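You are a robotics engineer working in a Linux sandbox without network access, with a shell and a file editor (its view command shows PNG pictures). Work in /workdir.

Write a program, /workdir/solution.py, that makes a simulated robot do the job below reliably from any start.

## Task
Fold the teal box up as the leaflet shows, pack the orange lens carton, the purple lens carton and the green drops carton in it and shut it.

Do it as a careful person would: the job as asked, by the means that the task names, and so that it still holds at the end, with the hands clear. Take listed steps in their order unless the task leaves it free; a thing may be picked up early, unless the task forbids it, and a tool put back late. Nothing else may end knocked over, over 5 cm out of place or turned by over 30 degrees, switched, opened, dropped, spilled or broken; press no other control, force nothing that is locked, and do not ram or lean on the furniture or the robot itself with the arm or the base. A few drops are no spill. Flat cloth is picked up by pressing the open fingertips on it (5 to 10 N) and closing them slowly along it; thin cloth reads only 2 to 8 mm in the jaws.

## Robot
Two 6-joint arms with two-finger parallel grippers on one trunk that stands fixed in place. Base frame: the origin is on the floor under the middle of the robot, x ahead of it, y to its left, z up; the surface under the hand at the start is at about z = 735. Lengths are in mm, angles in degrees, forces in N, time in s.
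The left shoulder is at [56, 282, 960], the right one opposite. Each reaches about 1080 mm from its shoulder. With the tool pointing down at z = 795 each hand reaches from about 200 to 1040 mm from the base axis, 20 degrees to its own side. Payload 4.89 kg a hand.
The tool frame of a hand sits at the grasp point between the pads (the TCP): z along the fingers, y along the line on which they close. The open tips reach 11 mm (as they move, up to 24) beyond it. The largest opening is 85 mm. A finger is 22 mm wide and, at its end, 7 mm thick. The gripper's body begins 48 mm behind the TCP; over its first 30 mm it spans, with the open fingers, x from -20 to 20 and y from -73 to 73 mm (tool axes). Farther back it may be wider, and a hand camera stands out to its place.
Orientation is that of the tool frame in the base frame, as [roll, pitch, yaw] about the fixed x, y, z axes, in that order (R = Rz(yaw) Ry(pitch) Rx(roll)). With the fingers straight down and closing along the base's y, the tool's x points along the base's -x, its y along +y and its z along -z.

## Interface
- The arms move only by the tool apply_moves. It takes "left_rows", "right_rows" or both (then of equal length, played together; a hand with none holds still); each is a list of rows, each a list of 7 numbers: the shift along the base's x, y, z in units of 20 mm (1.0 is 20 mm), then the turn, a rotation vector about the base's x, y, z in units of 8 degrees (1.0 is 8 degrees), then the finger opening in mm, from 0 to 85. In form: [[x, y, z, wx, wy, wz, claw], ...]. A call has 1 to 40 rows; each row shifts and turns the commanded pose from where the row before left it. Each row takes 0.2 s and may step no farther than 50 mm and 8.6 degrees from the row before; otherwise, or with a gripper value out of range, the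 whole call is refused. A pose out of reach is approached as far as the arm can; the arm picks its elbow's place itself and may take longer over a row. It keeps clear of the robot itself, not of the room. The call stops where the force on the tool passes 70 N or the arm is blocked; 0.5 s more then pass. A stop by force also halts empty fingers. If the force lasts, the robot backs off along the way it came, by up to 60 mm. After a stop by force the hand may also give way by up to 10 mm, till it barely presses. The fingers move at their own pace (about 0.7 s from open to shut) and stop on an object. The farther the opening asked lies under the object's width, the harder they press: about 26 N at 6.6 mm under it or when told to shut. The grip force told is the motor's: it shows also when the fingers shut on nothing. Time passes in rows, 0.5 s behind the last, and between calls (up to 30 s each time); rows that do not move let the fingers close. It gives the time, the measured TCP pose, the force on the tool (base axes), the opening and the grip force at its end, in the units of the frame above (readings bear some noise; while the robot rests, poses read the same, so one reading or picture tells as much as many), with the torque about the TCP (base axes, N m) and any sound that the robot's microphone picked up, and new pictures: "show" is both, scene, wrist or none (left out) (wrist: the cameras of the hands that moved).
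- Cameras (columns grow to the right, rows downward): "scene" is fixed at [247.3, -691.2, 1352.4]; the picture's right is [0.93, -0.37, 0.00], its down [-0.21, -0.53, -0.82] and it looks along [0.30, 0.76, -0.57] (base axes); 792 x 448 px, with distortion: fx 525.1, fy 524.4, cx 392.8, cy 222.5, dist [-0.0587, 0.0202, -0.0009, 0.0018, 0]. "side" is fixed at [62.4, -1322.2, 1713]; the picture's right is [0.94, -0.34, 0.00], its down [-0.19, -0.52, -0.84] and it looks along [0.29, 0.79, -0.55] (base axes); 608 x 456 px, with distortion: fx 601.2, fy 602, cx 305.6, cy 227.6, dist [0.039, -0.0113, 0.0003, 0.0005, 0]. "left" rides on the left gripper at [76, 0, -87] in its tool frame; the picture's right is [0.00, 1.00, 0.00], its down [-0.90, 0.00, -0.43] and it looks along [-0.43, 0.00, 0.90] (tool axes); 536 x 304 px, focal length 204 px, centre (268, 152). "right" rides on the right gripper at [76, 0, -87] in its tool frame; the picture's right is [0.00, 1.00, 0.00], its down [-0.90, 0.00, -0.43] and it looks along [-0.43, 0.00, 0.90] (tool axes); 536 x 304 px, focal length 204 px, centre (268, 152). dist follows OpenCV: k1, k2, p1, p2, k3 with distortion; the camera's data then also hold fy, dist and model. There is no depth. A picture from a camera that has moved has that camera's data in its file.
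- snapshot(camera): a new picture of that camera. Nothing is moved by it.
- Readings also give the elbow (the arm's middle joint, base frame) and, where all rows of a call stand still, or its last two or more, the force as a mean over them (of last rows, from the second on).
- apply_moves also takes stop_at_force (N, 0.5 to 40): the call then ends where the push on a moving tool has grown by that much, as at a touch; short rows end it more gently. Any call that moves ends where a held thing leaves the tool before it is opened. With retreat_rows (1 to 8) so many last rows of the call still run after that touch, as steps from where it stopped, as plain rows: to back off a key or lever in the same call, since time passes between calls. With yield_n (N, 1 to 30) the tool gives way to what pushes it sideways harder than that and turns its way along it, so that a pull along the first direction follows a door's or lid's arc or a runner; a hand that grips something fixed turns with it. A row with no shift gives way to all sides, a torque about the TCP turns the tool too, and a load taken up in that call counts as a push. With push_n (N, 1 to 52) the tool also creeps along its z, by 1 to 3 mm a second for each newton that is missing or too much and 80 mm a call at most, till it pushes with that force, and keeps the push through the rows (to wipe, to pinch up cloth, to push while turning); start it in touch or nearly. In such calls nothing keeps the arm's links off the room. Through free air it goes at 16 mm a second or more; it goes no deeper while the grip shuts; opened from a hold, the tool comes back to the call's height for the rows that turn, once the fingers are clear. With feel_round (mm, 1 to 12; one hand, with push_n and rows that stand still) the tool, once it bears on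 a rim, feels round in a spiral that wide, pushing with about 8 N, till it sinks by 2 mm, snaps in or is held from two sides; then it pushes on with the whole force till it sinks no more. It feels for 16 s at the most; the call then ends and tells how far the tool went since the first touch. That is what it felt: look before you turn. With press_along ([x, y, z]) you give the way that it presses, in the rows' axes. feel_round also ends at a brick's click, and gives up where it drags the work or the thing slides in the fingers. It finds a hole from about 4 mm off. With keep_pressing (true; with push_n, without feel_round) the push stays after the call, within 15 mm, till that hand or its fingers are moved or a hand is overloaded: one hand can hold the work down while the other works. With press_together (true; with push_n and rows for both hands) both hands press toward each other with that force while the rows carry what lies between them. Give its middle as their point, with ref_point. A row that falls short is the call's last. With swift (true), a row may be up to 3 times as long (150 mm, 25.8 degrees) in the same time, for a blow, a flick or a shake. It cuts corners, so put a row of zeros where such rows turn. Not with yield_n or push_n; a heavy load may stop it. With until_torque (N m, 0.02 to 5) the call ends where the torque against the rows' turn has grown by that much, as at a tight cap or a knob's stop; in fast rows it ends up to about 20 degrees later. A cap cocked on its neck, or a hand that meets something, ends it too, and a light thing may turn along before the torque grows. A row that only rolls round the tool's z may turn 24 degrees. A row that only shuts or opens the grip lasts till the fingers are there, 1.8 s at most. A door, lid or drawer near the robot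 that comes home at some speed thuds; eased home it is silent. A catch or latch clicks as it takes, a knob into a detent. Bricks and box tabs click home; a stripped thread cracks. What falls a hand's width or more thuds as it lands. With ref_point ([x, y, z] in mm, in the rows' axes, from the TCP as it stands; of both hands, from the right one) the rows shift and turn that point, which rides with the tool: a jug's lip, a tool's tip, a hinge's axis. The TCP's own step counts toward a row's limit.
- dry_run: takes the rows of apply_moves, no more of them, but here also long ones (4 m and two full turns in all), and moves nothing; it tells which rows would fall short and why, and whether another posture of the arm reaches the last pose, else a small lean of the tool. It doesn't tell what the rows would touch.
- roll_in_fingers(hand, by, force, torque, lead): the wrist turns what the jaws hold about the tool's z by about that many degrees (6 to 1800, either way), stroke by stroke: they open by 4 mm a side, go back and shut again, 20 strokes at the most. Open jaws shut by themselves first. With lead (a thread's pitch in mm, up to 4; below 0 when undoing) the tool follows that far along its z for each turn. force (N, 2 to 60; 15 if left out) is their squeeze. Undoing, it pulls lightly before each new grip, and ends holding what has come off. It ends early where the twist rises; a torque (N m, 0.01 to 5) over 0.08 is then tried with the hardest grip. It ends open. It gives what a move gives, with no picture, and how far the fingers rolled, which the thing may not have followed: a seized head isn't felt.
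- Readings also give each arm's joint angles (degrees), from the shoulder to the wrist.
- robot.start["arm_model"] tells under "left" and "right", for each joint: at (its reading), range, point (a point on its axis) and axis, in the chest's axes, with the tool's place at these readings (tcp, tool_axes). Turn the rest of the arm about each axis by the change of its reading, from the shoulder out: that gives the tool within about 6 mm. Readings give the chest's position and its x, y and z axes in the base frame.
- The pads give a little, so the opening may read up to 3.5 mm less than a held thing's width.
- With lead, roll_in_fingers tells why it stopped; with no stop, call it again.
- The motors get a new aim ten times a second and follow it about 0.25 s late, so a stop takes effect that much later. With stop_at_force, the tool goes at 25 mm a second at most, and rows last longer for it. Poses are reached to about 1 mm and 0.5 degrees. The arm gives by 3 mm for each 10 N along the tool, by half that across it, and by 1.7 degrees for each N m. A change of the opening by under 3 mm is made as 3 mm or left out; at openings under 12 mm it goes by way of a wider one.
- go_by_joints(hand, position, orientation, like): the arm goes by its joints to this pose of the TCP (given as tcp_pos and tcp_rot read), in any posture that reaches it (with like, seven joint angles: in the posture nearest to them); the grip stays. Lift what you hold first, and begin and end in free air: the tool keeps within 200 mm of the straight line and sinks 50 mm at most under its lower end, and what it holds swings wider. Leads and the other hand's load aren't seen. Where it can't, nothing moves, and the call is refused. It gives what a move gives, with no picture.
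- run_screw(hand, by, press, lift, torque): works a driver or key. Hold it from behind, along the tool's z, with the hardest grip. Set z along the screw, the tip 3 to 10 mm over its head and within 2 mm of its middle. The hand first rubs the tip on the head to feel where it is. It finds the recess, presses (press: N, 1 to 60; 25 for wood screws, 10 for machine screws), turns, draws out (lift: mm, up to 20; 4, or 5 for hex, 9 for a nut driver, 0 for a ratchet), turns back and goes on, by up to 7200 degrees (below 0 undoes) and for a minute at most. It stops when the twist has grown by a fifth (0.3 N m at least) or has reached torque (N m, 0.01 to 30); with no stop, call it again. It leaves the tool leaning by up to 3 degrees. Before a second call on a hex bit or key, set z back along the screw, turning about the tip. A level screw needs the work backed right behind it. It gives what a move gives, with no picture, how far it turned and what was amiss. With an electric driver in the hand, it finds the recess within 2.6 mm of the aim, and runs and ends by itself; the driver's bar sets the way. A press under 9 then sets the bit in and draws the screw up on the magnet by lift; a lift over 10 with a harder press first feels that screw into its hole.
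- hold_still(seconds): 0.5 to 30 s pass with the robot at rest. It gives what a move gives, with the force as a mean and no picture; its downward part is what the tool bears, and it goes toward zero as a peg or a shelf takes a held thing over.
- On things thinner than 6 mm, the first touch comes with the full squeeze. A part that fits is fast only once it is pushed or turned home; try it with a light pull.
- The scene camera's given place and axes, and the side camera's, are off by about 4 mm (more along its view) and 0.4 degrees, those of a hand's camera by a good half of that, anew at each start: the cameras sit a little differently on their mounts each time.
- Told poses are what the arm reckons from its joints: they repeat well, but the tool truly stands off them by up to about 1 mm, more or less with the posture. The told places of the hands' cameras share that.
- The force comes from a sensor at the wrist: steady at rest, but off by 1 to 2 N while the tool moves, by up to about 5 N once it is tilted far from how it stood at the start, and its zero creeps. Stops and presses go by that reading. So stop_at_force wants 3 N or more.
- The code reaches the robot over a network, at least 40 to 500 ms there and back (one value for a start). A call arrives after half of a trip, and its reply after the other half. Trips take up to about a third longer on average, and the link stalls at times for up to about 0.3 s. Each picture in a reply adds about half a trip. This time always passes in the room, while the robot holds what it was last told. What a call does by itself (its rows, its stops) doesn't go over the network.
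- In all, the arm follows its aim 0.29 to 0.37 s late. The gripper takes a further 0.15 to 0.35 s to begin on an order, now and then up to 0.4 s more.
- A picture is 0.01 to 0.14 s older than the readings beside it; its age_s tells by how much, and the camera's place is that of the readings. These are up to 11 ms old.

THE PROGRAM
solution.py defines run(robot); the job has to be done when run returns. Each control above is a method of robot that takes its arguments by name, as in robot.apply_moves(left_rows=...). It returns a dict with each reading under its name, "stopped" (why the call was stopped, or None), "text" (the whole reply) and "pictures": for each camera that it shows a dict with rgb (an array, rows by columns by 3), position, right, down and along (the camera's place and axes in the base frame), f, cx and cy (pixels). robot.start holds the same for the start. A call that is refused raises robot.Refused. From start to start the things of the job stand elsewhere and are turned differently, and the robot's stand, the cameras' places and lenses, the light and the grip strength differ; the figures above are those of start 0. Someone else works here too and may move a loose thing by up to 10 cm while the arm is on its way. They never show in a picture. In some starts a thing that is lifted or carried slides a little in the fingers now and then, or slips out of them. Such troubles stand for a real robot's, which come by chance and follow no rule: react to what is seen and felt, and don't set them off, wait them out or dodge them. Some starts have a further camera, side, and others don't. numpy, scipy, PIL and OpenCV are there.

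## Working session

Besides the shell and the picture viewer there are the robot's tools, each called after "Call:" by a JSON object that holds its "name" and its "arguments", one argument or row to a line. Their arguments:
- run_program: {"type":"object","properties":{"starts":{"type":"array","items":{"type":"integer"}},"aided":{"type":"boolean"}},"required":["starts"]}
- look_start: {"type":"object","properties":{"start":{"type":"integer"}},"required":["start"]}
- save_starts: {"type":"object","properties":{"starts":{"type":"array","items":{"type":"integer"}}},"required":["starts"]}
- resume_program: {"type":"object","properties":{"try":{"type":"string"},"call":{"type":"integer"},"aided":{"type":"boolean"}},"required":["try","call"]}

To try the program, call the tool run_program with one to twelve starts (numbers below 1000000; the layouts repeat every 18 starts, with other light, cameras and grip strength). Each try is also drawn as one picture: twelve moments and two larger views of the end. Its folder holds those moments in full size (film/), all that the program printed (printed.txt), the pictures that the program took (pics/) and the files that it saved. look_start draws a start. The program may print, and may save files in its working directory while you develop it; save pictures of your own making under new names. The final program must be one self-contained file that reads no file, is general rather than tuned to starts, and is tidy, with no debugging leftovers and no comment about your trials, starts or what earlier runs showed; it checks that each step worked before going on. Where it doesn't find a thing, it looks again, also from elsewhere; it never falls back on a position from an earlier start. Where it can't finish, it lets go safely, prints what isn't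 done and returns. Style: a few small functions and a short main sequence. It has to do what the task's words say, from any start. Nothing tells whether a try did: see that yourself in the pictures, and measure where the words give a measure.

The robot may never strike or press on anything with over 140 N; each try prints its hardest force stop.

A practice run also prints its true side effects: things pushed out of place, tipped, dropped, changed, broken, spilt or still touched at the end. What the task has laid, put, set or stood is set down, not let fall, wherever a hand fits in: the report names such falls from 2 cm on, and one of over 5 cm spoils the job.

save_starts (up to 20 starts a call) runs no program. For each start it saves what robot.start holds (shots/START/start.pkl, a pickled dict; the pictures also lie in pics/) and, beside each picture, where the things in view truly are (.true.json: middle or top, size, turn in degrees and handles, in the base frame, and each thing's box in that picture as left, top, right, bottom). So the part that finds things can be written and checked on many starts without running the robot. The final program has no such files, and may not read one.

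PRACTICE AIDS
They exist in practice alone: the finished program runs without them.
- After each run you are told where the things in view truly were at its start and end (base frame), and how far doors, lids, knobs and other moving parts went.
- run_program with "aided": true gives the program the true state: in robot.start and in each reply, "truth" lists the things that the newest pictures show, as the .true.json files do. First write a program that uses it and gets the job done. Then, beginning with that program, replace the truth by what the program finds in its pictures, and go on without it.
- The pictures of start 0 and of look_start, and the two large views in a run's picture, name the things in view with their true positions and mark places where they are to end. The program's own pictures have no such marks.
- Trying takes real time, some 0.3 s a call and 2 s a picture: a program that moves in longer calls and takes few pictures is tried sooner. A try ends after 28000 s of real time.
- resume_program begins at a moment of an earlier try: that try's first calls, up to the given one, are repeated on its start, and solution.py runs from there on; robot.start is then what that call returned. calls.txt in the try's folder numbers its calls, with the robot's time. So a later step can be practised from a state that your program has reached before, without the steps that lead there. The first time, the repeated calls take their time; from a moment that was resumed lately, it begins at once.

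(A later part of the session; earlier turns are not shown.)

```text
truly, parts that move: teal box back wall turns from 90 (shut) to 0 (open) degrees: -0 at the start, -1 to 90.5 on the way, 87.6 at the end; teal box lid turns from 90 (shut) to 0 (open) degrees: 0 at the start, -0.8 to 92.3 on the way, 92.3 at the end; teal box right back ear turns from 90 (shut) to 0 (open) degrees: 0 at the start, -25.5 to 150.7 on the way, 89.5 at the end; teal box left back ear turns from 90 (shut) to 0 (open) degrees: 0 at the start, -20.2 to 151.4 on the way, 89.5 at the end; teal box right lid wing turns from 90 (shut) to 0 (open) degrees: 0 at the start, 0 to 158.2 on the way, 90.4 at the end; teal box left lid wing turns from 90 (shut) to 0 (open) degrees: 0 at the start, 0 to 160.4 on the way, 93.4 at the end; teal box right side turns from 90 (shut) to 0 (open) degrees: -0 at the start, -0 to 145.6 on the way, 89.5 at the end; teal box left side turns from 90 (shut) to 0 (open) degrees: -0 at the start, -0 to 143.6 on the way, 89.4 at the end
done

start 27: the program ran to its end; ended at 894 s after 348 calls; force stops 0; side effects: none; picture: runs/047_start27/film.png
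truly, at the start (base frame, mm): teal box middle [460.0, 81.0, 736.0], turned -21.0 degrees; orange lens carton middle [416.0, -291.0, 744.0], turned 68.0 degrees; teal box inside top [460.0, 83.0, 738.0], turned -21.0 degrees; purple lens carton middle [543.0, -221.0, 744.0], turned -90.0 degrees; green drops carton middle [640.0, -127.0, 744.0], turned -50.0 degrees; teal box right front ear middle [518.0, -56.0, 736.0], turned to -0.0 degrees (shut 90.0, open 0.0); teal box right side middle [556.0, 45.0, 736.0], turned to -0.0 degrees (shut 90.0, open 0.0); teal box right back ear middle [594.0, 145.0, 736.0], turned to 0.0 degrees (shut 90.0, open 0.0); teal box back wall middle [498.0, 182.0, 736.0], turned to -0.0 degrees (shut 90.0, open 0.0); teal box inner wall middle [401.0, -76.0, 736.0], turned to -0.0 degrees (shut 90.0, open 0.0); teal box wall top middle [411.0, -48.0, 736.0], turned to -0.0 degrees (shut 90.0, open 0.0); teal box right lid wing middle [622.0, 249.0, 736.0], turned to 0.0 degrees (shut 90.0, open 0.0); teal box front wall middle [422.0, -20.0, 736.0], turned to -0.0 degrees (shut 90.0, open 0.0); teal box lid middle [534.0, 279.0, 736.0], turned to 0.0 degrees (shut 90.0, open 0.0); teal box left side middle [363.0, 117.0, 736.0], turned to -0.0 degrees (shut 90.0, open 0.0); teal box left back ear middle [401.0, 218.0, 736.0], turned to 0.0 degrees (shut 90.0, open 0.0)
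truly, at the end (base frame, mm): teal box middle [472.0, -22.0, 736.0], turned -3.0 degrees; orange lens carton middle [514.0, -43.0, 747.0], turned 86.0 degrees; teal box inside top [472.0, -20.0, 738.0], turned -3.0 degrees; purple lens carton middle [454.0, -40.0, 747.0], turned 87.0 degrees; green drops carton middle [473.0, 30.0, 747.0], turned -4.0 degrees; teal box wall top middle [468.0, -100.0, 790.0], turned to 86.2 degrees (shut 90.0, open 0.0); box leaflet middle [835.0, 227.0, 868.0], turned -103.0 degrees; teal box front wall middle [468.0, -104.0, 763.0], turned to 89.5 degrees (shut 90.0, open 0.0); teal box lid flap middle [468.0, -92.0, 767.0], turned to 87.1 degrees (shut 90.0, open 0.0); teal box inner wall middle [468.0, -96.0, 764.0], turned to 93.1 degrees (shut 90.0, open 0.0); teal box right back ear middle [523.0, 54.0, 763.0], turned to 89.5 degrees (shut 90.0, open 0.0); teal box left front ear middle [421.0, -98.0, 762.0], turned to 89.6 degrees (shut 90.0, open 0.0); teal box back wall middle [476.0, 61.0, 763.0], turned to 87.6 degrees (shut 90.0, open 0.0); teal box right lid wing middle [544.0, -22.0, 769.0], turned to 90.2 degrees (shut 90.0, open 0.0); teal box right side middle [548.0, -26.0, 763.0], turned to 89.6 degrees (shut 90.0, open 0.0); teal box lid middle [472.0, -15.0, 789.0], turned to 92.6 degrees (shut 90.0, open 0.0)
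truly, parts that move: teal box right front ear turns from 90 (shut) to 0 (open) degrees: -0 at the start, -22.9 to 150.1 on the way, 89.6 at the end; teal box right side turns from 90 (shut) to 0 (open) degrees: -0 at the start, -0 to 144.7 on the way, 89.6 at the end; teal box right back ear turns from 90 (shut) to 0 (open) degrees: 0 at the start, -22.8 to 151 on the way, 89.5 at the end; teal box back wall turns from 90 (shut) to 0 (open) degrees: -0 at the start, -1.4 to 90.5 on the way, 87.6 at the end; teal box inner wall turns from 90 (shut) to 0 (open) degrees: -0 at the start, -0 to 129.3 on the way, 93.1 at the end; teal box wall top turns from 90 (shut) to 0 (open) degrees: -0 at the start, -0 to 89.7 on the way, 86.2 at the end; teal box right lid wing turns from 90 (shut) to 0 (open) degrees: 0 at the start, 0 to 160.6 on the way, 90.2 at the end; teal box front wall turns from 90 (shut) to 0 (open) degrees: -0 at the start, -0 to 90.5 on the way, 89.5 at the end
done

start 28: the program ran to its end; ended at 912 s after 348 calls; force stops 0; side effects: none; picture: runs/047_start28/film.png
truly, at the start (base frame, mm): teal box middle [429.0, 249.0, 736.0], turned -24.0 degrees; orange lens carton middle [327.0, -17.0, 744.0], turned -29.0 degrees; teal box inside top [429.0, 251.0, 738.0], turned -24.0 degrees; purple lens carton middle [403.0, -130.0, 744.0], turned 170.0 degrees; green drops carton middle [525.0, -46.0, 744.0], turned 3.0 degrees; teal box right lid wing middle [600.0, 408.0, 736.0], turned to 0.0 degrees (shut 90.0, open 0.0); teal box lid middle [514.0, 442.0, 736.0], turned to 0.0 degrees (shut 90.0, open 0.0); teal box right back ear middle [566.0, 306.0, 736.0], turned to 0.0 degrees (shut 90.0, open 0.0);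 teal box lid flap middle [554.0, 532.0, 736.0], turned to 0.0 degrees (shut 90.0, open 0.0); box leaflet middle [809.0, 210.0, 868.0], turned -85.0 degrees; teal box back wall middle [473.0, 348.0, 736.0], turned to -0.0 degrees (shut 90.0, open 0.0); teal box left lid wing middle [431.0, 483.0, 736.0], turned to 0.0 degrees (shut 90.0, open 0.0); teal box right side middle [523.0, 207.0, 736.0], turned to -0.0 degrees (shut 90.0, open 0.0); teal box left back ear middle [378.0, 389.0, 736.0], turned to 0.0 degrees (shut 90.0, open 0.0); teal box right front ear middle [479.0, 109.0, 736.0], turned to -0.0 degrees (shut 90.0, open 0.0); teal box left side middle [334.0, 291.0, 736.0], turned to -0.0 degrees (shut 90.0, open 0.0)
truly, at the end (base frame, mm): teal box middle [479.0, -13.0, 736.0], turned 0.0 degrees; teal box inside top [479.0, -11.0, 738.0], turned 0.0 degrees; box leaflet middle [809.0, 210.0, 868.0], turned -85.0 degrees; teal box wall top middle [479.0, -91.0, 789.0], turned to 91.3 degrees (shut 90.0, open 0.0); teal box right front ear middle [526.0, -91.0, 763.0], turned to 89.6 degrees (shut 90.0, open 0.0); teal box front wall middle [479.0, -94.0, 763.0], turned to 89.5 degrees (shut 90.0, open 0.0); teal box inner wall middle [479.0, -87.0, 763.0], turned to 87.9 degrees (shut 90.0, open 0.0); teal box lid flap middle [479.0, -83.0, 765.0], turned to 86.4 degrees (shut 90.0, open 0.0); teal box right back ear middle [527.0, 66.0, 763.0], turned to 89.5 degrees (shut 90.0, open 0.0); teal box back wall middle [480.0, 70.0, 763.0], turned to 87.7 degrees (shut 90.0, open 0.0); teal box left front ear middle [432.0, -91.0, 762.0], turned to 89.6 degrees (shut 90.0, open 0.0); teal box left back ear middle [433.0, 66.0, 762.0], turned to 89.5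 degrees (shut 90.0, open 0.0); teal box lid middle [479.0, -6.0, 788.0], turned to 93.4 degrees (shut 90.0, open 0.0); teal box right side middle [556.0, -13.0, 763.0], turned to 89.9 degrees (shut 90.0, open 0.0); teal box right lid wing middle [552.0, -9.0, 767.0], turned to 89.9 degrees (shut 90.0, open 0.0); teal box left lid wing middle [409.0, -8.0, 768.0], turned to 93.4 degrees (shut 90.0, open 0.0)
truly, parts that move: teal box right lid wing turns from 90 (shut) to 0 (open) degrees: 0 at the start, 0 to 161 on the way, 89.9 at the end; teal box lid turns from 90 (shut) to 0 (open) degrees: 0 at the start, -1.1 to 93.4 on the way, 93.4 at the end; teal box right back ear turns from 90 (shut) to 0 (open) degrees: 0 at the start, -23.2 to 152.4 on the way, 89.5 at the end; teal box lid flap turns from 90 (shut) to 0 (open) degrees: 0 at the start, 0 to 102 on the way, 86.4 at the end; teal box back wall turns from 90 (shut) to 0 (open) degrees: -0 at the start, -1.4 to 90.5 on the way, 87.7 at the end; teal box left lid wing turns from 90 (shut) to 0 (open) degrees: 0 at the start, 0 to 159.7 on the way, 93.4 at the end; teal box right side turns from 90 (shut) to 0 (open) degrees: -0 at the start, -0 to 144.7 on the way, 89.9 at the end; teal box left back ear turns from 90 (shut) to 0 (open) degrees: 0 at the start, -19.1 to 152.1 on the way, 89.5 at the end
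done

start 29: the program ran to its end; ended at 917 s after 356 calls; force stops 0; side effects: none; picture: runs/047_start29/film.png
truly, at the start (base frame, mm): teal box middle [584.0, 203.0, 736.0], turned 10.0 degrees; orange lens carton middle [371.0, -185.0, 744.0], turned 57.0 degrees; teal box inside top [584.0, 205.0, 738.0], turned 10.0 degrees; purple lens carton middle [605.0, -129.0, 744.0], turned 116.0 degrees; green drops carton middle [376.0, 121.0, 744.0], turned 166.0 degrees; teal box right back ear middle [668.0, 326.0, 736.0], turned to 0.0 degrees (shut 90.0, open 0.0); teal box right lid wing middle [640.0, 430.0, 736.0], turned to 0.0 degrees (shut 90.0, open 0.0); teal box lid middle [549.0, 411.0, 736.0], turned to 0.0 degrees (shut 90.0, open 0.0); teal box back wall middle [566.0, 310.0, 736.0], turned to -0.0 degrees (shut 90.0, open 0.0); teal box right side middle [686.0, 220.0, 736.0], turned to -0.0 degrees (shut 90.0, open 0.0); box leaflet middle [874.0, 193.0, 868.0], turned -87.0 degrees; teal box lid flap middle [533.0, 508.0, 736.0], turned to 0.0 degrees (shut 90.0, open 0.0); teal box left lid wing middle [457.0, 399.0, 736.0], turned to 0.0 degrees (shut 90.0, open 0.0); teal box left back ear middle [465.0, 292.0, 736.0], turned to 0.0 degrees (shut 90.0, open 0.0); teal box right front ear middle [704.0, 114.0, 736.0], turned to -0.0 degrees (shut 90.0, open 0.0); teal box inner wall middle [612.0, 38.0, 736.0], turned to -0.0 degrees (shut 90.0, open 0.0)
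truly, at the end (base frame, mm): teal box middle [502.0, -20.0, 736.0], turned 0.0 degrees; orange lens carton middle [545.0, -37.0, 747.0], turned 89.0 degrees; teal box inside top [502.0, -19.0, 738.0], turned 0.0 degrees; purple lens carton middle [486.0, -39.0, 747.0], turned -90.0 degrees; green drops carton middle [502.0, 34.0, 747.0], turned 180.0 degrees; teal box wall top middle [502.0, -99.0, 790.0], turned to 90.3 degrees (shut 90.0, open 0.0); teal box right front ear middle [550.0, -99.0, 763.0], turned to 89.6 degrees (shut 90.0, open 0.0); teal box front wall middle [502.0, -102.0, 763.0], turned to 89.5 degrees (shut 90.0, open 0.0); teal box lid flap middle [502.0, -91.0, 768.0], turned to 87.5 degrees (shut 90.0, open 0.0); teal box inner wall middle [502.0, -95.0, 763.0], turned to 89.0 degrees (shut 90.0, open 0.0); teal box left front ear middle [455.0, -99.0, 763.0], turned to 89.6 degrees (shut 90.0, open 0.0); teal box right back ear middle [549.0, 58.0, 763.0], turned to 89.5 degrees (shut 90.0, open 0.0); teal box back wall middle [502.0, 62.0, 763.0], turned to 87.6 degrees (shut 90.0, open 0.0); box leaflet middle [874.0, 193.0, 868.0], turned -87.0 degrees; teal box lid middle [502.0, -13.0, 790.0], turned to 92.2 degrees (shut 90.0, open 0.0); teal box left back ear middle [454.0, 58.0, 763.0], turned to 89.5 degrees (shut 90.0, open 0.0)
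truly, parts that move: teal box right back ear turns from 90 (shut) to 0 (open) degrees: 0 at the start, -22.3 to 150.8 on the way, 89.5 at the end; teal box right lid wing turns from 90 (shut) to 0 (open) degrees: 0 at the start, 0 to 160.3 on the way, 90.2 at the end; teal box lid turns from 90 (shut) to 0 (open) degrees: 0 at the start, -0.4 to 92.2 on the way, 92.2 at the end; teal box back wall turns from 90 (shut) to 0 (open) degrees: -0 at the start, -1.2 to 90.5 on the way, 87.6 at the end; teal box right side turns from 90 (shut) to 0 (open) degrees: -0 at the start, -0 to 144.4 on the way, 89.3 at the end; teal box lid flap turns from 90 (shut) to 0 (open) degrees: 0 at the start, 0 to 102.7 on the way, 87.5 at the end; teal box left lid wing turns from 90 (shut) to 0 (open) degrees: 0 at the start, 0 to 159.7 on the way, 93.2 at the end; teal box left back ear turns from 90 (shut) to 0 (open) degrees: 0 at the start, -18.4 to 150.9 on the way, 89.5 at the end
done

start 31: the program ran to its end; ended at 1004 s after 381 calls; force stops 0; side effects: none; picture: runs/047_start31/film.png
truly, at the start (base frame, mm): teal box middle [522.0, 128.0, 736.0], turned 15.0 degrees; orange lens carton middle [679.0, -191.0, 744.0], turned 64.0 degrees; teal box inside top [522.0, 130.0, 738.0], turned 15.0 degrees; purple lens carton middle [514.0, -176.0, 744.0], turned 150.0 degrees; green drops carton middle [320.0, -105.0, 744.0], turned 120.0 degrees; teal box right side middle [622.0, 155.0, 736.0], turned to -0.0 degrees (shut 90.0, open 0.0); teal box right back ear middle [594.0, 259.0, 736.0], turned to 0.0 degrees (shut 90.0, open 0.0); teal box back wall middle [494.0, 233.0, 736.0], turned to -0.0 degrees (shut 90.0, open 0.0); teal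 box right front ear middle [650.0, 51.0, 736.0], turned to -0.0 degrees (shut 90.0, open 0.0); teal box front wall middle [550.0, 23.0, 736.0], turned to -0.0 degrees (shut 90.0, open 0.0); teal box right lid wing middle [556.0, 359.0, 736.0], turned to 0.0 degrees (shut 90.0, open 0.0); teal box left side middle [423.0, 101.0, 736.0], turned to -0.0 degrees (shut 90.0, open 0.0); box leaflet middle [858.0, 143.0, 868.0], turned -72.0 degrees; teal box lid middle [468.0, 332.0, 736.0], turned to 0.0 degrees (shut 90.0, open 0.0); teal box wall top middle [558.0, -5.0, 736.0], turned to -0.0 degrees (shut 90.0, open 0.0); teal box left back ear middle [395.0, 205.0, 736.0], turned to 0.0 degrees (shut 90.0, open 0.0)
truly, at the end (base frame, mm): teal box middle [479.0, -22.0, 736.0], turned -1.0 degrees; orange lens carton middle [520.0, -40.0, 747.0], turned -92.0 degrees; teal box inside top [479.0, -20.0, 738.0], turned -1.0 degrees; purple lens carton middle [460.0, -38.0, 747.0], turned 89.0 degrees; green drops carton middle [480.0, 32.0, 747.0], turned -2.0 degrees; teal box wall top middle [477.0, -100.0, 789.0], turned to 92.8 degrees (shut 90.0, open 0.0); teal box right front ear middle [525.0, -101.0, 763.0], turned to 89.6 degrees (shut 90.0, open 0.0); teal box front wall middle [477.0, -104.0, 763.0], turned to 89.5 degrees (shut 90.0, open 0.0); teal box lid flap middle [478.0, -92.0, 767.0], turned to 87.2 degrees (shut 90.0, open 0.0); teal box inner wall middle [478.0, -96.0, 763.0], turned to 86.4 degrees (shut 90.0, open 0.0); teal box right back ear middle [528.0, 56.0, 763.0], turned to 89.5 degrees (shut 90.0, open 0.0); teal box left front ear middle [430.0, -99.0, 763.0], turned to 89.6 degrees (shut 90.0, open 0.0); teal box back wall middle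 [480.0, 61.0, 763.0], turned to 87.6 degrees (shut 90.0, open 0.0); box leaflet middle [858.0, 143.0, 868.0], turned -72.0 degrees; teal box right lid wing middle [551.0, -19.0, 769.0], turned to 90.4 degrees (shut 90.0, open 0.0); teal box lid middle [479.0, -15.0, 789.0], turned to 92.5 degrees (shut 90.0, open 0.0)
truly, parts that move: teal box right side turns from 90 (shut) to 0 (open) degrees: -0 at the start, -0 to 146.3 on the way, 89.6 at the end; teal box right back ear turns from 90 (shut) to 0 (open) degrees: 0 at the start, -27.6 to 150.2 on the way, 89.5 at the end; teal box back wall turns from 90 (shut) to 0 (open) degrees: -0 at the start, -1 to 90.5 on the way, 87.6 at the end; teal box right front ear turns from 90 (shut) to 0 (open) degrees: -0 at the start, -27.7 to 150.7 on the way, 89.6 at the end; teal box front wall turns from 90 (shut) to 0 (open) degrees: -0 at the start, -0 to 90.5 on the way, 89.5 at the end; teal box right lid wing turns from 90 (shut) to 0 (open) degrees: 0 at the start, 0 to 160.2 on the way, 90.4 at the end; teal box left side turns from 90 (shut) to 0 (open) degrees: -0 at the start, -0 to 143.8 on the way, 89.5 at the end; teal box lid turns from 90 (shut) to 0 (open) degrees: 0 at the start, -1.1 to 92.5 on the way, 92.5 at the end
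Could not pack the purple lens carton: the purple lens carton slipped
done

start 32: the program ran to its end; ended at 915 s after 348 calls; force stops 0; side effects: none; picture: runs/047_start32/film.png
truly, at the start (base frame, mm): teal box middle [473.0, 245.0, 736.0], turned 26.0 degrees; orange lens carton middle [368.0, -80.0, 744.0], turned 67.0 degrees; teal box inside top [472.0, 247.0, 738.0], turned 26.0 degrees; purple lens carton middle [488.0, -85.0, 744.0], turned 156.0 degrees; green drops carton middle [676.0, -17.0, 744.0], turned -12.0 degrees; box leaflet middle [807.0, 337.0, 868.0], turned -94.0 degrees; teal box right side middle [566.0, 290.0, 736.0], turned to -0.0 degrees (shut 90.0, open 0.0); teal box right back ear middle [519.0, 387.0, 736.0], turned to 0.0 degrees (shut 90.0, open 0.0); teal box right front ear middle [613.0, 193.0, 736.0], turned to -0.0 degrees (shut 90.0, open 0.0); teal box right lid wing middle [463.0, 479.0, 736.0], turned to 0.0 degrees (shut 90.0, open 0.0); teal box back wall middle [426.0, 343.0, 736.0], turned to -0.0 degrees (shut 90.0, open 0.0); teal box front wall middle [520.0, 148.0, 736.0], turned to -0.0 degrees (shut 90.0, open 0.0); teal box wall top middle [533.0, 121.0, 736.0], turned to -0.0 degrees (shut 90.0, open 0.0); teal box inner wall middle [546.0, 94.0, 736.0], turned to -0.0 degrees (shut 90.0, open 0.0); teal box lid middle [381.0, 435.0, 736.0], turned to -0.0 degrees (shut 90.0, open 0.0); teal box left side middle [380.0, 200.0, 736.0], turned to -0.0 degrees (shut 90.0, open 0.0)
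truly, at the end (base frame, mm): teal box middle [489.0, -24.0, 736.0], turned -1.0 degrees; orange lens carton middle [530.0, -41.0, 747.0], turned 88.0 degrees; teal box inside top [489.0, -22.0, 738.0], turned -1.0 degrees; purple lens carton middle [470.0, -40.0, 747.0], turned 89.0 degrees; green drops carton middle [490.0, 28.0, 747.0], turned 180.0 degrees; box leaflet middle [807.0, 337.0, 868.0], turned -94.0 degrees; teal box wall top middle [488.0, -102.0, 789.0], turned to 91.9 degrees (shut 90.0, open 0.0); teal box right front ear middle [536.0, -103.0, 763.0], turned to 89.6 degrees (shut 90.0, open 0.0); teal box front wall middle [488.0, -106.0, 763.0], turned to 89.5 degrees (shut 90.0, open 0.0); teal box inner wall middle [488.0, -99.0, 763.0], turned to 87.3 degrees (shut 90.0, open 0.0); teal box lid flap middle [488.0, -94.0, 766.0], turned to 86.8 degrees (shut 90.0, open 0.0); teal box left front ear middle [441.0, -102.0, 763.0], turned to 89.6 degrees (shut 90.0, open 0.0); teal box right back ear middle [537.0, 54.0, 763.0], turned to 89.5 degrees (shut 90.0, open 0.0); teal box back wall middle [490.0, 59.0, 763.0], turned to 87.7 degrees (shut 90.0, open 0.0); teal box lid middle [489.0, -17.0, 789.0], turned to 92.9 degrees (shut 90.0, open 0.0); teal box right lid wing middle [561.0, -21.0, 768.0], turned to 90.0 degrees (shut 90.0, open 0.0)
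truly, parts that move: teal box right side turns from 90 (shut) to 0 (open) degrees: -0 at the start, -0 to 145.4 on the way, 89.5 at the end; teal box right back ear turns from 90 (shut) to 0 (open) degrees: 0 at the start, -25 to 150.7 on the way, 89.5 at the end; teal box right front ear turns from 90 (shut) to 0 (open) degrees: -0 at the start, -25.1 to 150.8 on the way, 89.6 at the end; teal box right lid wing turns from 90 (shut) to 0 (open) degrees: 0 at the start, 0 to 161 on the way, 90 at the end; teal box back wall turns from 90 (shut) to 0 (open) degrees: -0 at the start, -1.2 to 90.5 on the way, 87.7 at the end; teal box front wall turns from 90 (shut) to 0 (open) degrees: -0 at the start, -0.1 to 90.5 on the way, 89.5 at the end; teal box wall top turns from 90 (shut) to 0 (open) degrees: -0 at the start, -0.1 to 94.2 on the way, 91.9 at the end; teal box inner wall turns from 90 (shut) to 0 (open) degrees: -0 at the start, -0 to 125 on the way, 87.3 at the end
done

start 34: the program ran to its end; ended at 1391 s after 437 calls; force stops 1, the hardest at 70 N; side effects: none; picture: runs/047_start34/film.png
truly, at the start (base frame, mm): teal box middle [455.0, 111.0, 736.0], turned 35.0 degrees; orange lens carton middle [367.0, -116.0, 744.0], turned 65.0 degrees; teal box inside top [454.0, 113.0, 738.0], turned 35.0 degrees; purple lens carton middle [496.0, -182.0, 744.0], turned 40.0 degrees; green drops carton middle [694.0, -63.0, 744.0], turned 176.0 degrees; teal box right side middle [539.0, 171.0, 736.0], turned to -0.0 degrees (shut 90.0, open 0.0); teal box right back ear middle [477.0, 258.0, 736.0], turned to 0.0 degrees (shut 90.0, open 0.0); teal box back wall middle [392.0, 200.0, 736.0], turned to -0.0 degrees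 (shut 90.0, open 0.0); teal box right front ear middle [601.0, 83.0, 736.0], turned to -0.0 degrees (shut 90.0, open 0.0); teal box front wall middle [517.0, 23.0, 736.0], turned to -0.0 degrees (shut 90.0, open 0.0); teal box right lid wing middle [407.0, 340.0, 736.0], turned to 0.0 degrees (shut 90.0, open 0.0); teal box wall top middle [534.0, -2.0, 736.0], turned to -0.0 degrees (shut 90.0, open 0.0); teal box lid middle [333.0, 284.0, 736.0], turned to -0.0 degrees (shut 90.0, open 0.0); teal box left side middle [370.0, 52.0, 736.0], turned to -0.0 degrees (shut 90.0, open 0.0); teal box left back ear middle [309.0, 140.0, 736.0], turned to 0.0 degrees (shut 90.0, open 0.0); teal box inner wall middle [551.0, -26.0, 736.0], turned to -0.0 degrees (shut 90.0, open 0.0)
truly, at the end (base frame, mm): teal box middle [488.0, -23.0, 736.0], turned 0.0 degrees; orange lens carton middle [532.0, -42.0, 747.0], turned -91.0 degrees; teal box inside top [488.0, -21.0, 738.0], turned 0.0 degrees; purple lens carton middle [471.0, -40.0, 747.0], turned -90.0 degrees; green drops carton middle [487.0, 29.0, 747.0], turned 0.0 degrees; teal box lid flap middle [487.0, 221.0, 885.0], turned to 53.3 degrees (shut 90.0, open 0.0); teal box left lid wing middle [417.0, 151.0, 834.0], turned to 94.7 degrees (shut 90.0, open 0.0); teal box lid middle [487.0, 161.0, 816.0], turned to -0.2 degrees (shut 90.0, open 0.0); teal box right lid wing middle [559.0, 151.0, 834.0], turned to 90.3 degrees (shut 90.0, open 0.0)
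truly, parts that move: teal box right side turns from 90 (shut) to 0 (open) degrees: -0 at the start, -0 to 146 on the way, 89.3 at the end; teal box right back ear turns from 90 (shut) to 0 (open) degrees: 0 at the start, -26.4 to 151.1 on the way, 88.4 at the end; teal box back wall turns from 90 (shut) to 0 (open) degrees: -0 at the start, -1.4 to 87.3 on the way, 38 at the end; teal box right front ear turns from 90 (shut) to 0 (open) degrees: -0 at the start, -26.4 to 150.9 on the way, 89.6 at the end; teal box front wall turns from 90 (shut) to 0 (open) degrees: -0 at the start, -0 to 90.5 on the way, 89.5 at the end; teal box right lid wing turns from 90 (shut) to 0 (open) degrees: 0 at the start, 0 to 160.3 on the way, 90.3 at the end; teal box wall top turns from 90 (shut) to 0 (open) degrees: -0 at the start, -0.1 to 90.3 on the way, 88.7 at the end; teal box lid turns from 90 (shut) to 0 (open) degrees: -0 at the start, -0.8 to 1.5 on the way, -0.2 at the end
Could not make room for the box: stopped in row 17 (left hand): the force on the tool passed its limit at 70 N (the readings are from after the stop); the comma
Could not pack the purple lens carton: it does not lie in its place
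Could not pack the purple lens carton: the box and the cartons were not all found
Could not pack the purple lens carton: the box and the cartons were not all found
Could not pack the purple lens carton: it does not lie in its place
Could not pack the purple lens carton: the box and the cartons were not all found
Not done: pack the purple lens carton

start 21: the program ran to its end; ended at 1206 s after 392 calls; force stops 0; side effects: none; picture: runs/047_start21/film.png
truly, at the start (base frame, mm): teal box middle [398.0, 132.0, 736.0], turned -25.0 degrees; orange lens carton middle [508.0, -350.0, 744.0], turned -9.0 degrees; teal box inside top [398.0, 133.0, 738.0], turned -25.0 degrees; purple lens carton middle [551.0, -198.0, 744.0], turned -6.0 degrees; green drops carton middle [312.0, -253.0, 744.0], turned -93.0 degrees; box leaflet middle [754.0, 122.0, 868.0], turned -86.0 degrees; teal box right back ear middle [536.0, 186.0, 736.0], turned to 0.0 degrees (shut 90.0, open 0.0); teal box right side middle [491.0, 89.0, 736.0], turned to -0.0 degrees (shut 90.0, open 0.0); teal box back wall middle [443.0, 230.0, 736.0], turned to -0.0 degrees (shut 90.0, open 0.0); teal box right front ear middle [447.0, -9.0, 736.0], turned to -0.0 degrees (shut 90.0, open 0.0); teal box right lid wing middle [571.0, 288.0, 736.0], turned to 0.0 degrees (shut 90.0, open 0.0); teal box lid middle [485.0, 324.0, 736.0], turned to 0.0 degrees (shut 90.0, open 0.0); teal box front wall middle [353.0, 33.0, 736.0], turned to -0.0 degrees (shut 90.0, open 0.0); teal box wall top middle [340.0, 6.0, 736.0], turned to -0.0 degrees (shut 90.0, open 0.0); teal box left back ear middle [349.0, 272.0, 736.0], turned to 0.0 degrees (shut 90.0, open 0.0); teal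 box left side middle [304.0, 174.0, 736.0], turned to -0.0 degrees (shut 90.0, open 0.0)
truly, at the end (base frame, mm): teal box middle [414.0, -46.0, 736.0], turned -2.0 degrees; orange lens carton middle [455.0, -64.0, 747.0], turned 86.0 degrees; teal box inside top [414.0, -44.0, 738.0], turned -2.0 degrees; purple lens carton middle [395.0, -62.0, 747.0], turned -92.0 degrees; green drops carton middle [414.0, 7.0, 747.0], turned -2.0 degrees; box leaflet middle [754.0, 122.0, 868.0], turned -86.0 degrees; teal box wall top middle [411.0, -124.0, 789.0], turned to 92.3 degrees (shut 90.0, open 0.0); teal box right front ear middle [458.0, -126.0, 763.0], turned to 89.6 degrees (shut 90.0, open 0.0); teal box front wall middle [411.0, -128.0, 763.0], turned to 89.5 degrees (shut 90.0, open 0.0); teal box lid flap middle [411.0, -116.0, 767.0], turned to 87.2 degrees (shut 90.0, open 0.0); teal box inner wall middle [411.0, -120.0, 763.0], turned to 86.9 degrees (shut 90.0, open 0.0); teal box right lid wing middle [486.0, -44.0, 769.0], turned to 90.1 degrees (shut 90.0, open 0.0); teal box right side middle [490.0, -48.0, 763.0], turned to 89.5 degrees (shut 90.0, open 0.0); teal box left front ear middle [364.0, -123.0, 763.0], turned to 89.6 degrees (shut 90.0, open 0.0); teal box lid middle [414.0, -39.0, 789.0], turned to 92.5 degrees (shut 90.0, open 0.0); teal box right back ear middle [463.0, 31.0, 763.0], turned to 89.5 degrees (shut 90.0, open 0.0)
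truly, parts that move: teal box right back ear turns from 90 (shut) to 0 (open) degrees: 0 at the start, -22.3 to 150.7 on the way, 89.5 at the end; teal box right side turns from 90 (shut) to 0 (open) degrees: -0 at the start, -0 to 144.5 on the way, 89.5 at the end; teal box back wall turns from 90 (shut) to 0 (open) degrees: -0 at the start, -1.6 to 90.5 on the way, 87.6 at the end; teal box right front ear turns from 90 (shut) to 0 (open) degrees: -0 at the start, -22.3 to 151.2 on the way, 89.6 at the end; teal box right lid wing turns from 90 (shut) to 0 (open) degrees: 0 at the start, 0 to 160.7 on the way, 90.1 at the end; teal box lid turns from 90 (shut) to 0 (open) degrees: 0 at the start, -0.6 to 92.5 on the way, 92.5 at the end; teal box front wall turns from 90 (shut) to 0 (open) degrees: -0 at the start, -0 to 90.5 on the way, 89.5 at the end; teal box wall top turns from 90 (shut) to 0 (open) degrees: -0 at the start, -0 to 95 on the way, 92.3 at the end
Could not pack the purple lens carton: the purple lens carton slipped
done

start 26: the program ran to its end; ended at 994 s after 348 calls; force stops 0; side effects: none; picture: runs/047_start26/film.png
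truly, at the start (base frame, mm): teal box middle [421.0, 273.0, 736.0], turned 11.0 degrees; orange lens carton middle [353.0, 0.0, 744.0], turned -80.0 degrees; teal box inside top [420.0, 274.0, 738.0], turned 11.0 degrees; purple lens carton middle [476.0, -10.0, 744.0], turned -34.0 degrees; green drops carton middle [481.0, -116.0, 744.0], turned 47.0 degrees; box leaflet middle [756.0, 395.0, 868.0], turned -80.0 degrees; teal box right back ear middle [501.0, 398.0, 736.0], turned to 0.0 degrees (shut 90.0, open 0.0); teal box right side middle [522.0, 293.0, 736.0], turned to -0.0 degrees (shut 90.0, open 0.0); teal box right lid wing middle [469.0, 501.0, 736.0], turned to 0.0 degrees (shut 90.0, open 0.0); teal box back wall middle [399.0, 379.0, 736.0], turned to -0.0 degrees (shut 90.0, open 0.0); teal box inner wall middle [454.0, 108.0, 736.0], turned to -0.0 degrees (shut 90.0, open 0.0); teal box right front ear middle [543.0, 187.0, 736.0], turned to -0.0 degrees (shut 90.0, open 0.0); teal box wall top middle [448.0, 137.0, 736.0], turned to -0.0 degrees (shut 90.0, open 0.0); teal box lid middle [379.0, 480.0, 736.0], turned to 0.0 degrees (shut 90.0, open 0.0); teal box front wall middle [442.0, 167.0, 736.0], turned to -0.0 degrees (shut 90.0, open 0.0); teal box left back ear middle [299.0, 358.0, 736.0], turned to 0.0 degrees (shut 90.0, open 0.0)
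truly, at the end (base frame, mm): teal box middle [450.0, -115.0, 736.0], turned -1.0 degrees; orange lens carton middle [495.0, -134.0, 747.0], turned -93.0 degrees; teal box inside top [450.0, -113.0, 738.0], turned -1.0 degrees; purple lens carton middle [434.0, -134.0, 747.0], turned -92.0 degrees; green drops carton middle [452.0, -62.0, 747.0], turned 179.0 degrees; box leaflet middle [756.0, 395.0, 868.0], turned -80.0 degrees; teal box wall top middle [449.0, -193.0, 789.0], turned to 92.4 degrees (shut 90.0, open 0.0); teal box right front ear middle [496.0, -194.0, 763.0], turned to 89.6 degrees (shut 90.0, open 0.0); teal box front wall middle [448.0, -196.0, 763.0], turned to 89.5 degrees (shut 90.0, open 0.0); teal box lid flap middle [449.0, -185.0, 766.0], turned to 86.9 degrees (shut 90.0, open 0.0); teal box inner wall middle [449.0, -189.0, 763.0], turned to 86.9 degrees (shut 90.0, open 0.0); teal box right lid wing middle [522.0, -112.0, 768.0], turned to 90.2 degrees (shut 90.0, open 0.0); teal box right side middle [527.0, -116.0, 763.0], turned to 89.5 degrees (shut 90.0, open 0.0); teal box lid middle [451.0, -108.0, 789.0], turned to 92.8 degrees (shut 90.0, open 0.0); teal box left lid wing middle [380.0, -109.0, 768.0], turned to 93.5 degrees (shut 90.0, open 0.0); teal box right back ear middle [500.0, -37.0, 763.0], turned to 89.5 degrees (shut 90.0, open 0.0)
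truly, parts that move: teal box right back ear turns from 90 (shut) to 0 (open) degrees: 0 at the start, -23.2 to 151.1 on the way, 89.5 at the end; teal box right side turns from 90 (shut) to 0 (open) degrees: -0 at the start, -0 to 144.8 on the way, 89.5 at the end; teal box right lid wing turns from 90 (shut) to 0 (open) degrees: 0 at the start, 0 to 159.7 on the way, 90.2 at the end; teal box back wall turns from 90 (shut) to 0 (open) degrees: -0 at the start, -1.8 to 90.5 on the way, 87.6 at the end; teal box inner wall turns from 90 (shut) to 0 (open) degrees: -0 at the start, -0 to 124.2 on the way, 86.9 at the end; teal box right front ear turns from 90 (shut) to 0 (open) degrees: -0 at the start, -23.2 to 150.8 on the way, 89.6 at the end; teal box wall top turns from 90 (shut) to 0 (open) degrees: -0 at the start, -0.1 to 95 on the way, 92.4 at the end; teal box lid turns from 90 (shut) to 0 (open) degrees: 0 at the start, -1.7 to 92.8 on the way, 92.8 at the end
done
```

```bash
cd /workdir; ls; wc -l src/*.py; ls runs | tail -30; cat brief.sh
```

```text
__pycache__
brief.sh
build.py
dev.py
dev2.py
dev3.py
ed.py
harness.py
last.sh
mock.py
mont.py
pics
runs
shots
solution.py
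src
start0
tl.py
v
  184 src/a_model.py
  168 src/b_vision.py
   73 src/c_place.py
  139 src/d_rig.py
  166 src/e_find.py
  323 src/f_fold.py
 1053 total
038_start2
039_start2
040_start2
041_start2
042_start2
043_start2
044_start1
044_start15
044_start17
044_start7
045_start2
045_start4
045_start7
046_start18
046_start21
046_start25
046_start26
046_start30
046_start35
047_start21
047_start22
047_start23
047_start24
047_start26
047_start27
047_start28
047_start29
047_start31
047_start32
047_start34
# usage: brief.sh <run dir> [from-pattern]  -- compact log
cat $1/log.txt | awk -v p="${2:-=====}" '$0~p{f=1} f' | sed -E 's/ [opg]\[[0-9-]+, [0-9-]+, 744\]-?[0-9]+//g; s/ (LBE|RBE|LFE|RFE|LS|RS)=(8[6-9]|9[0-2])//g; s/\.0([],  ])/\1/g; s/  +/ /g' | grep -v "travel<\|lift_off<\|withdraw\|<pin\|<feel" | cut -c1-${3:-190}
```

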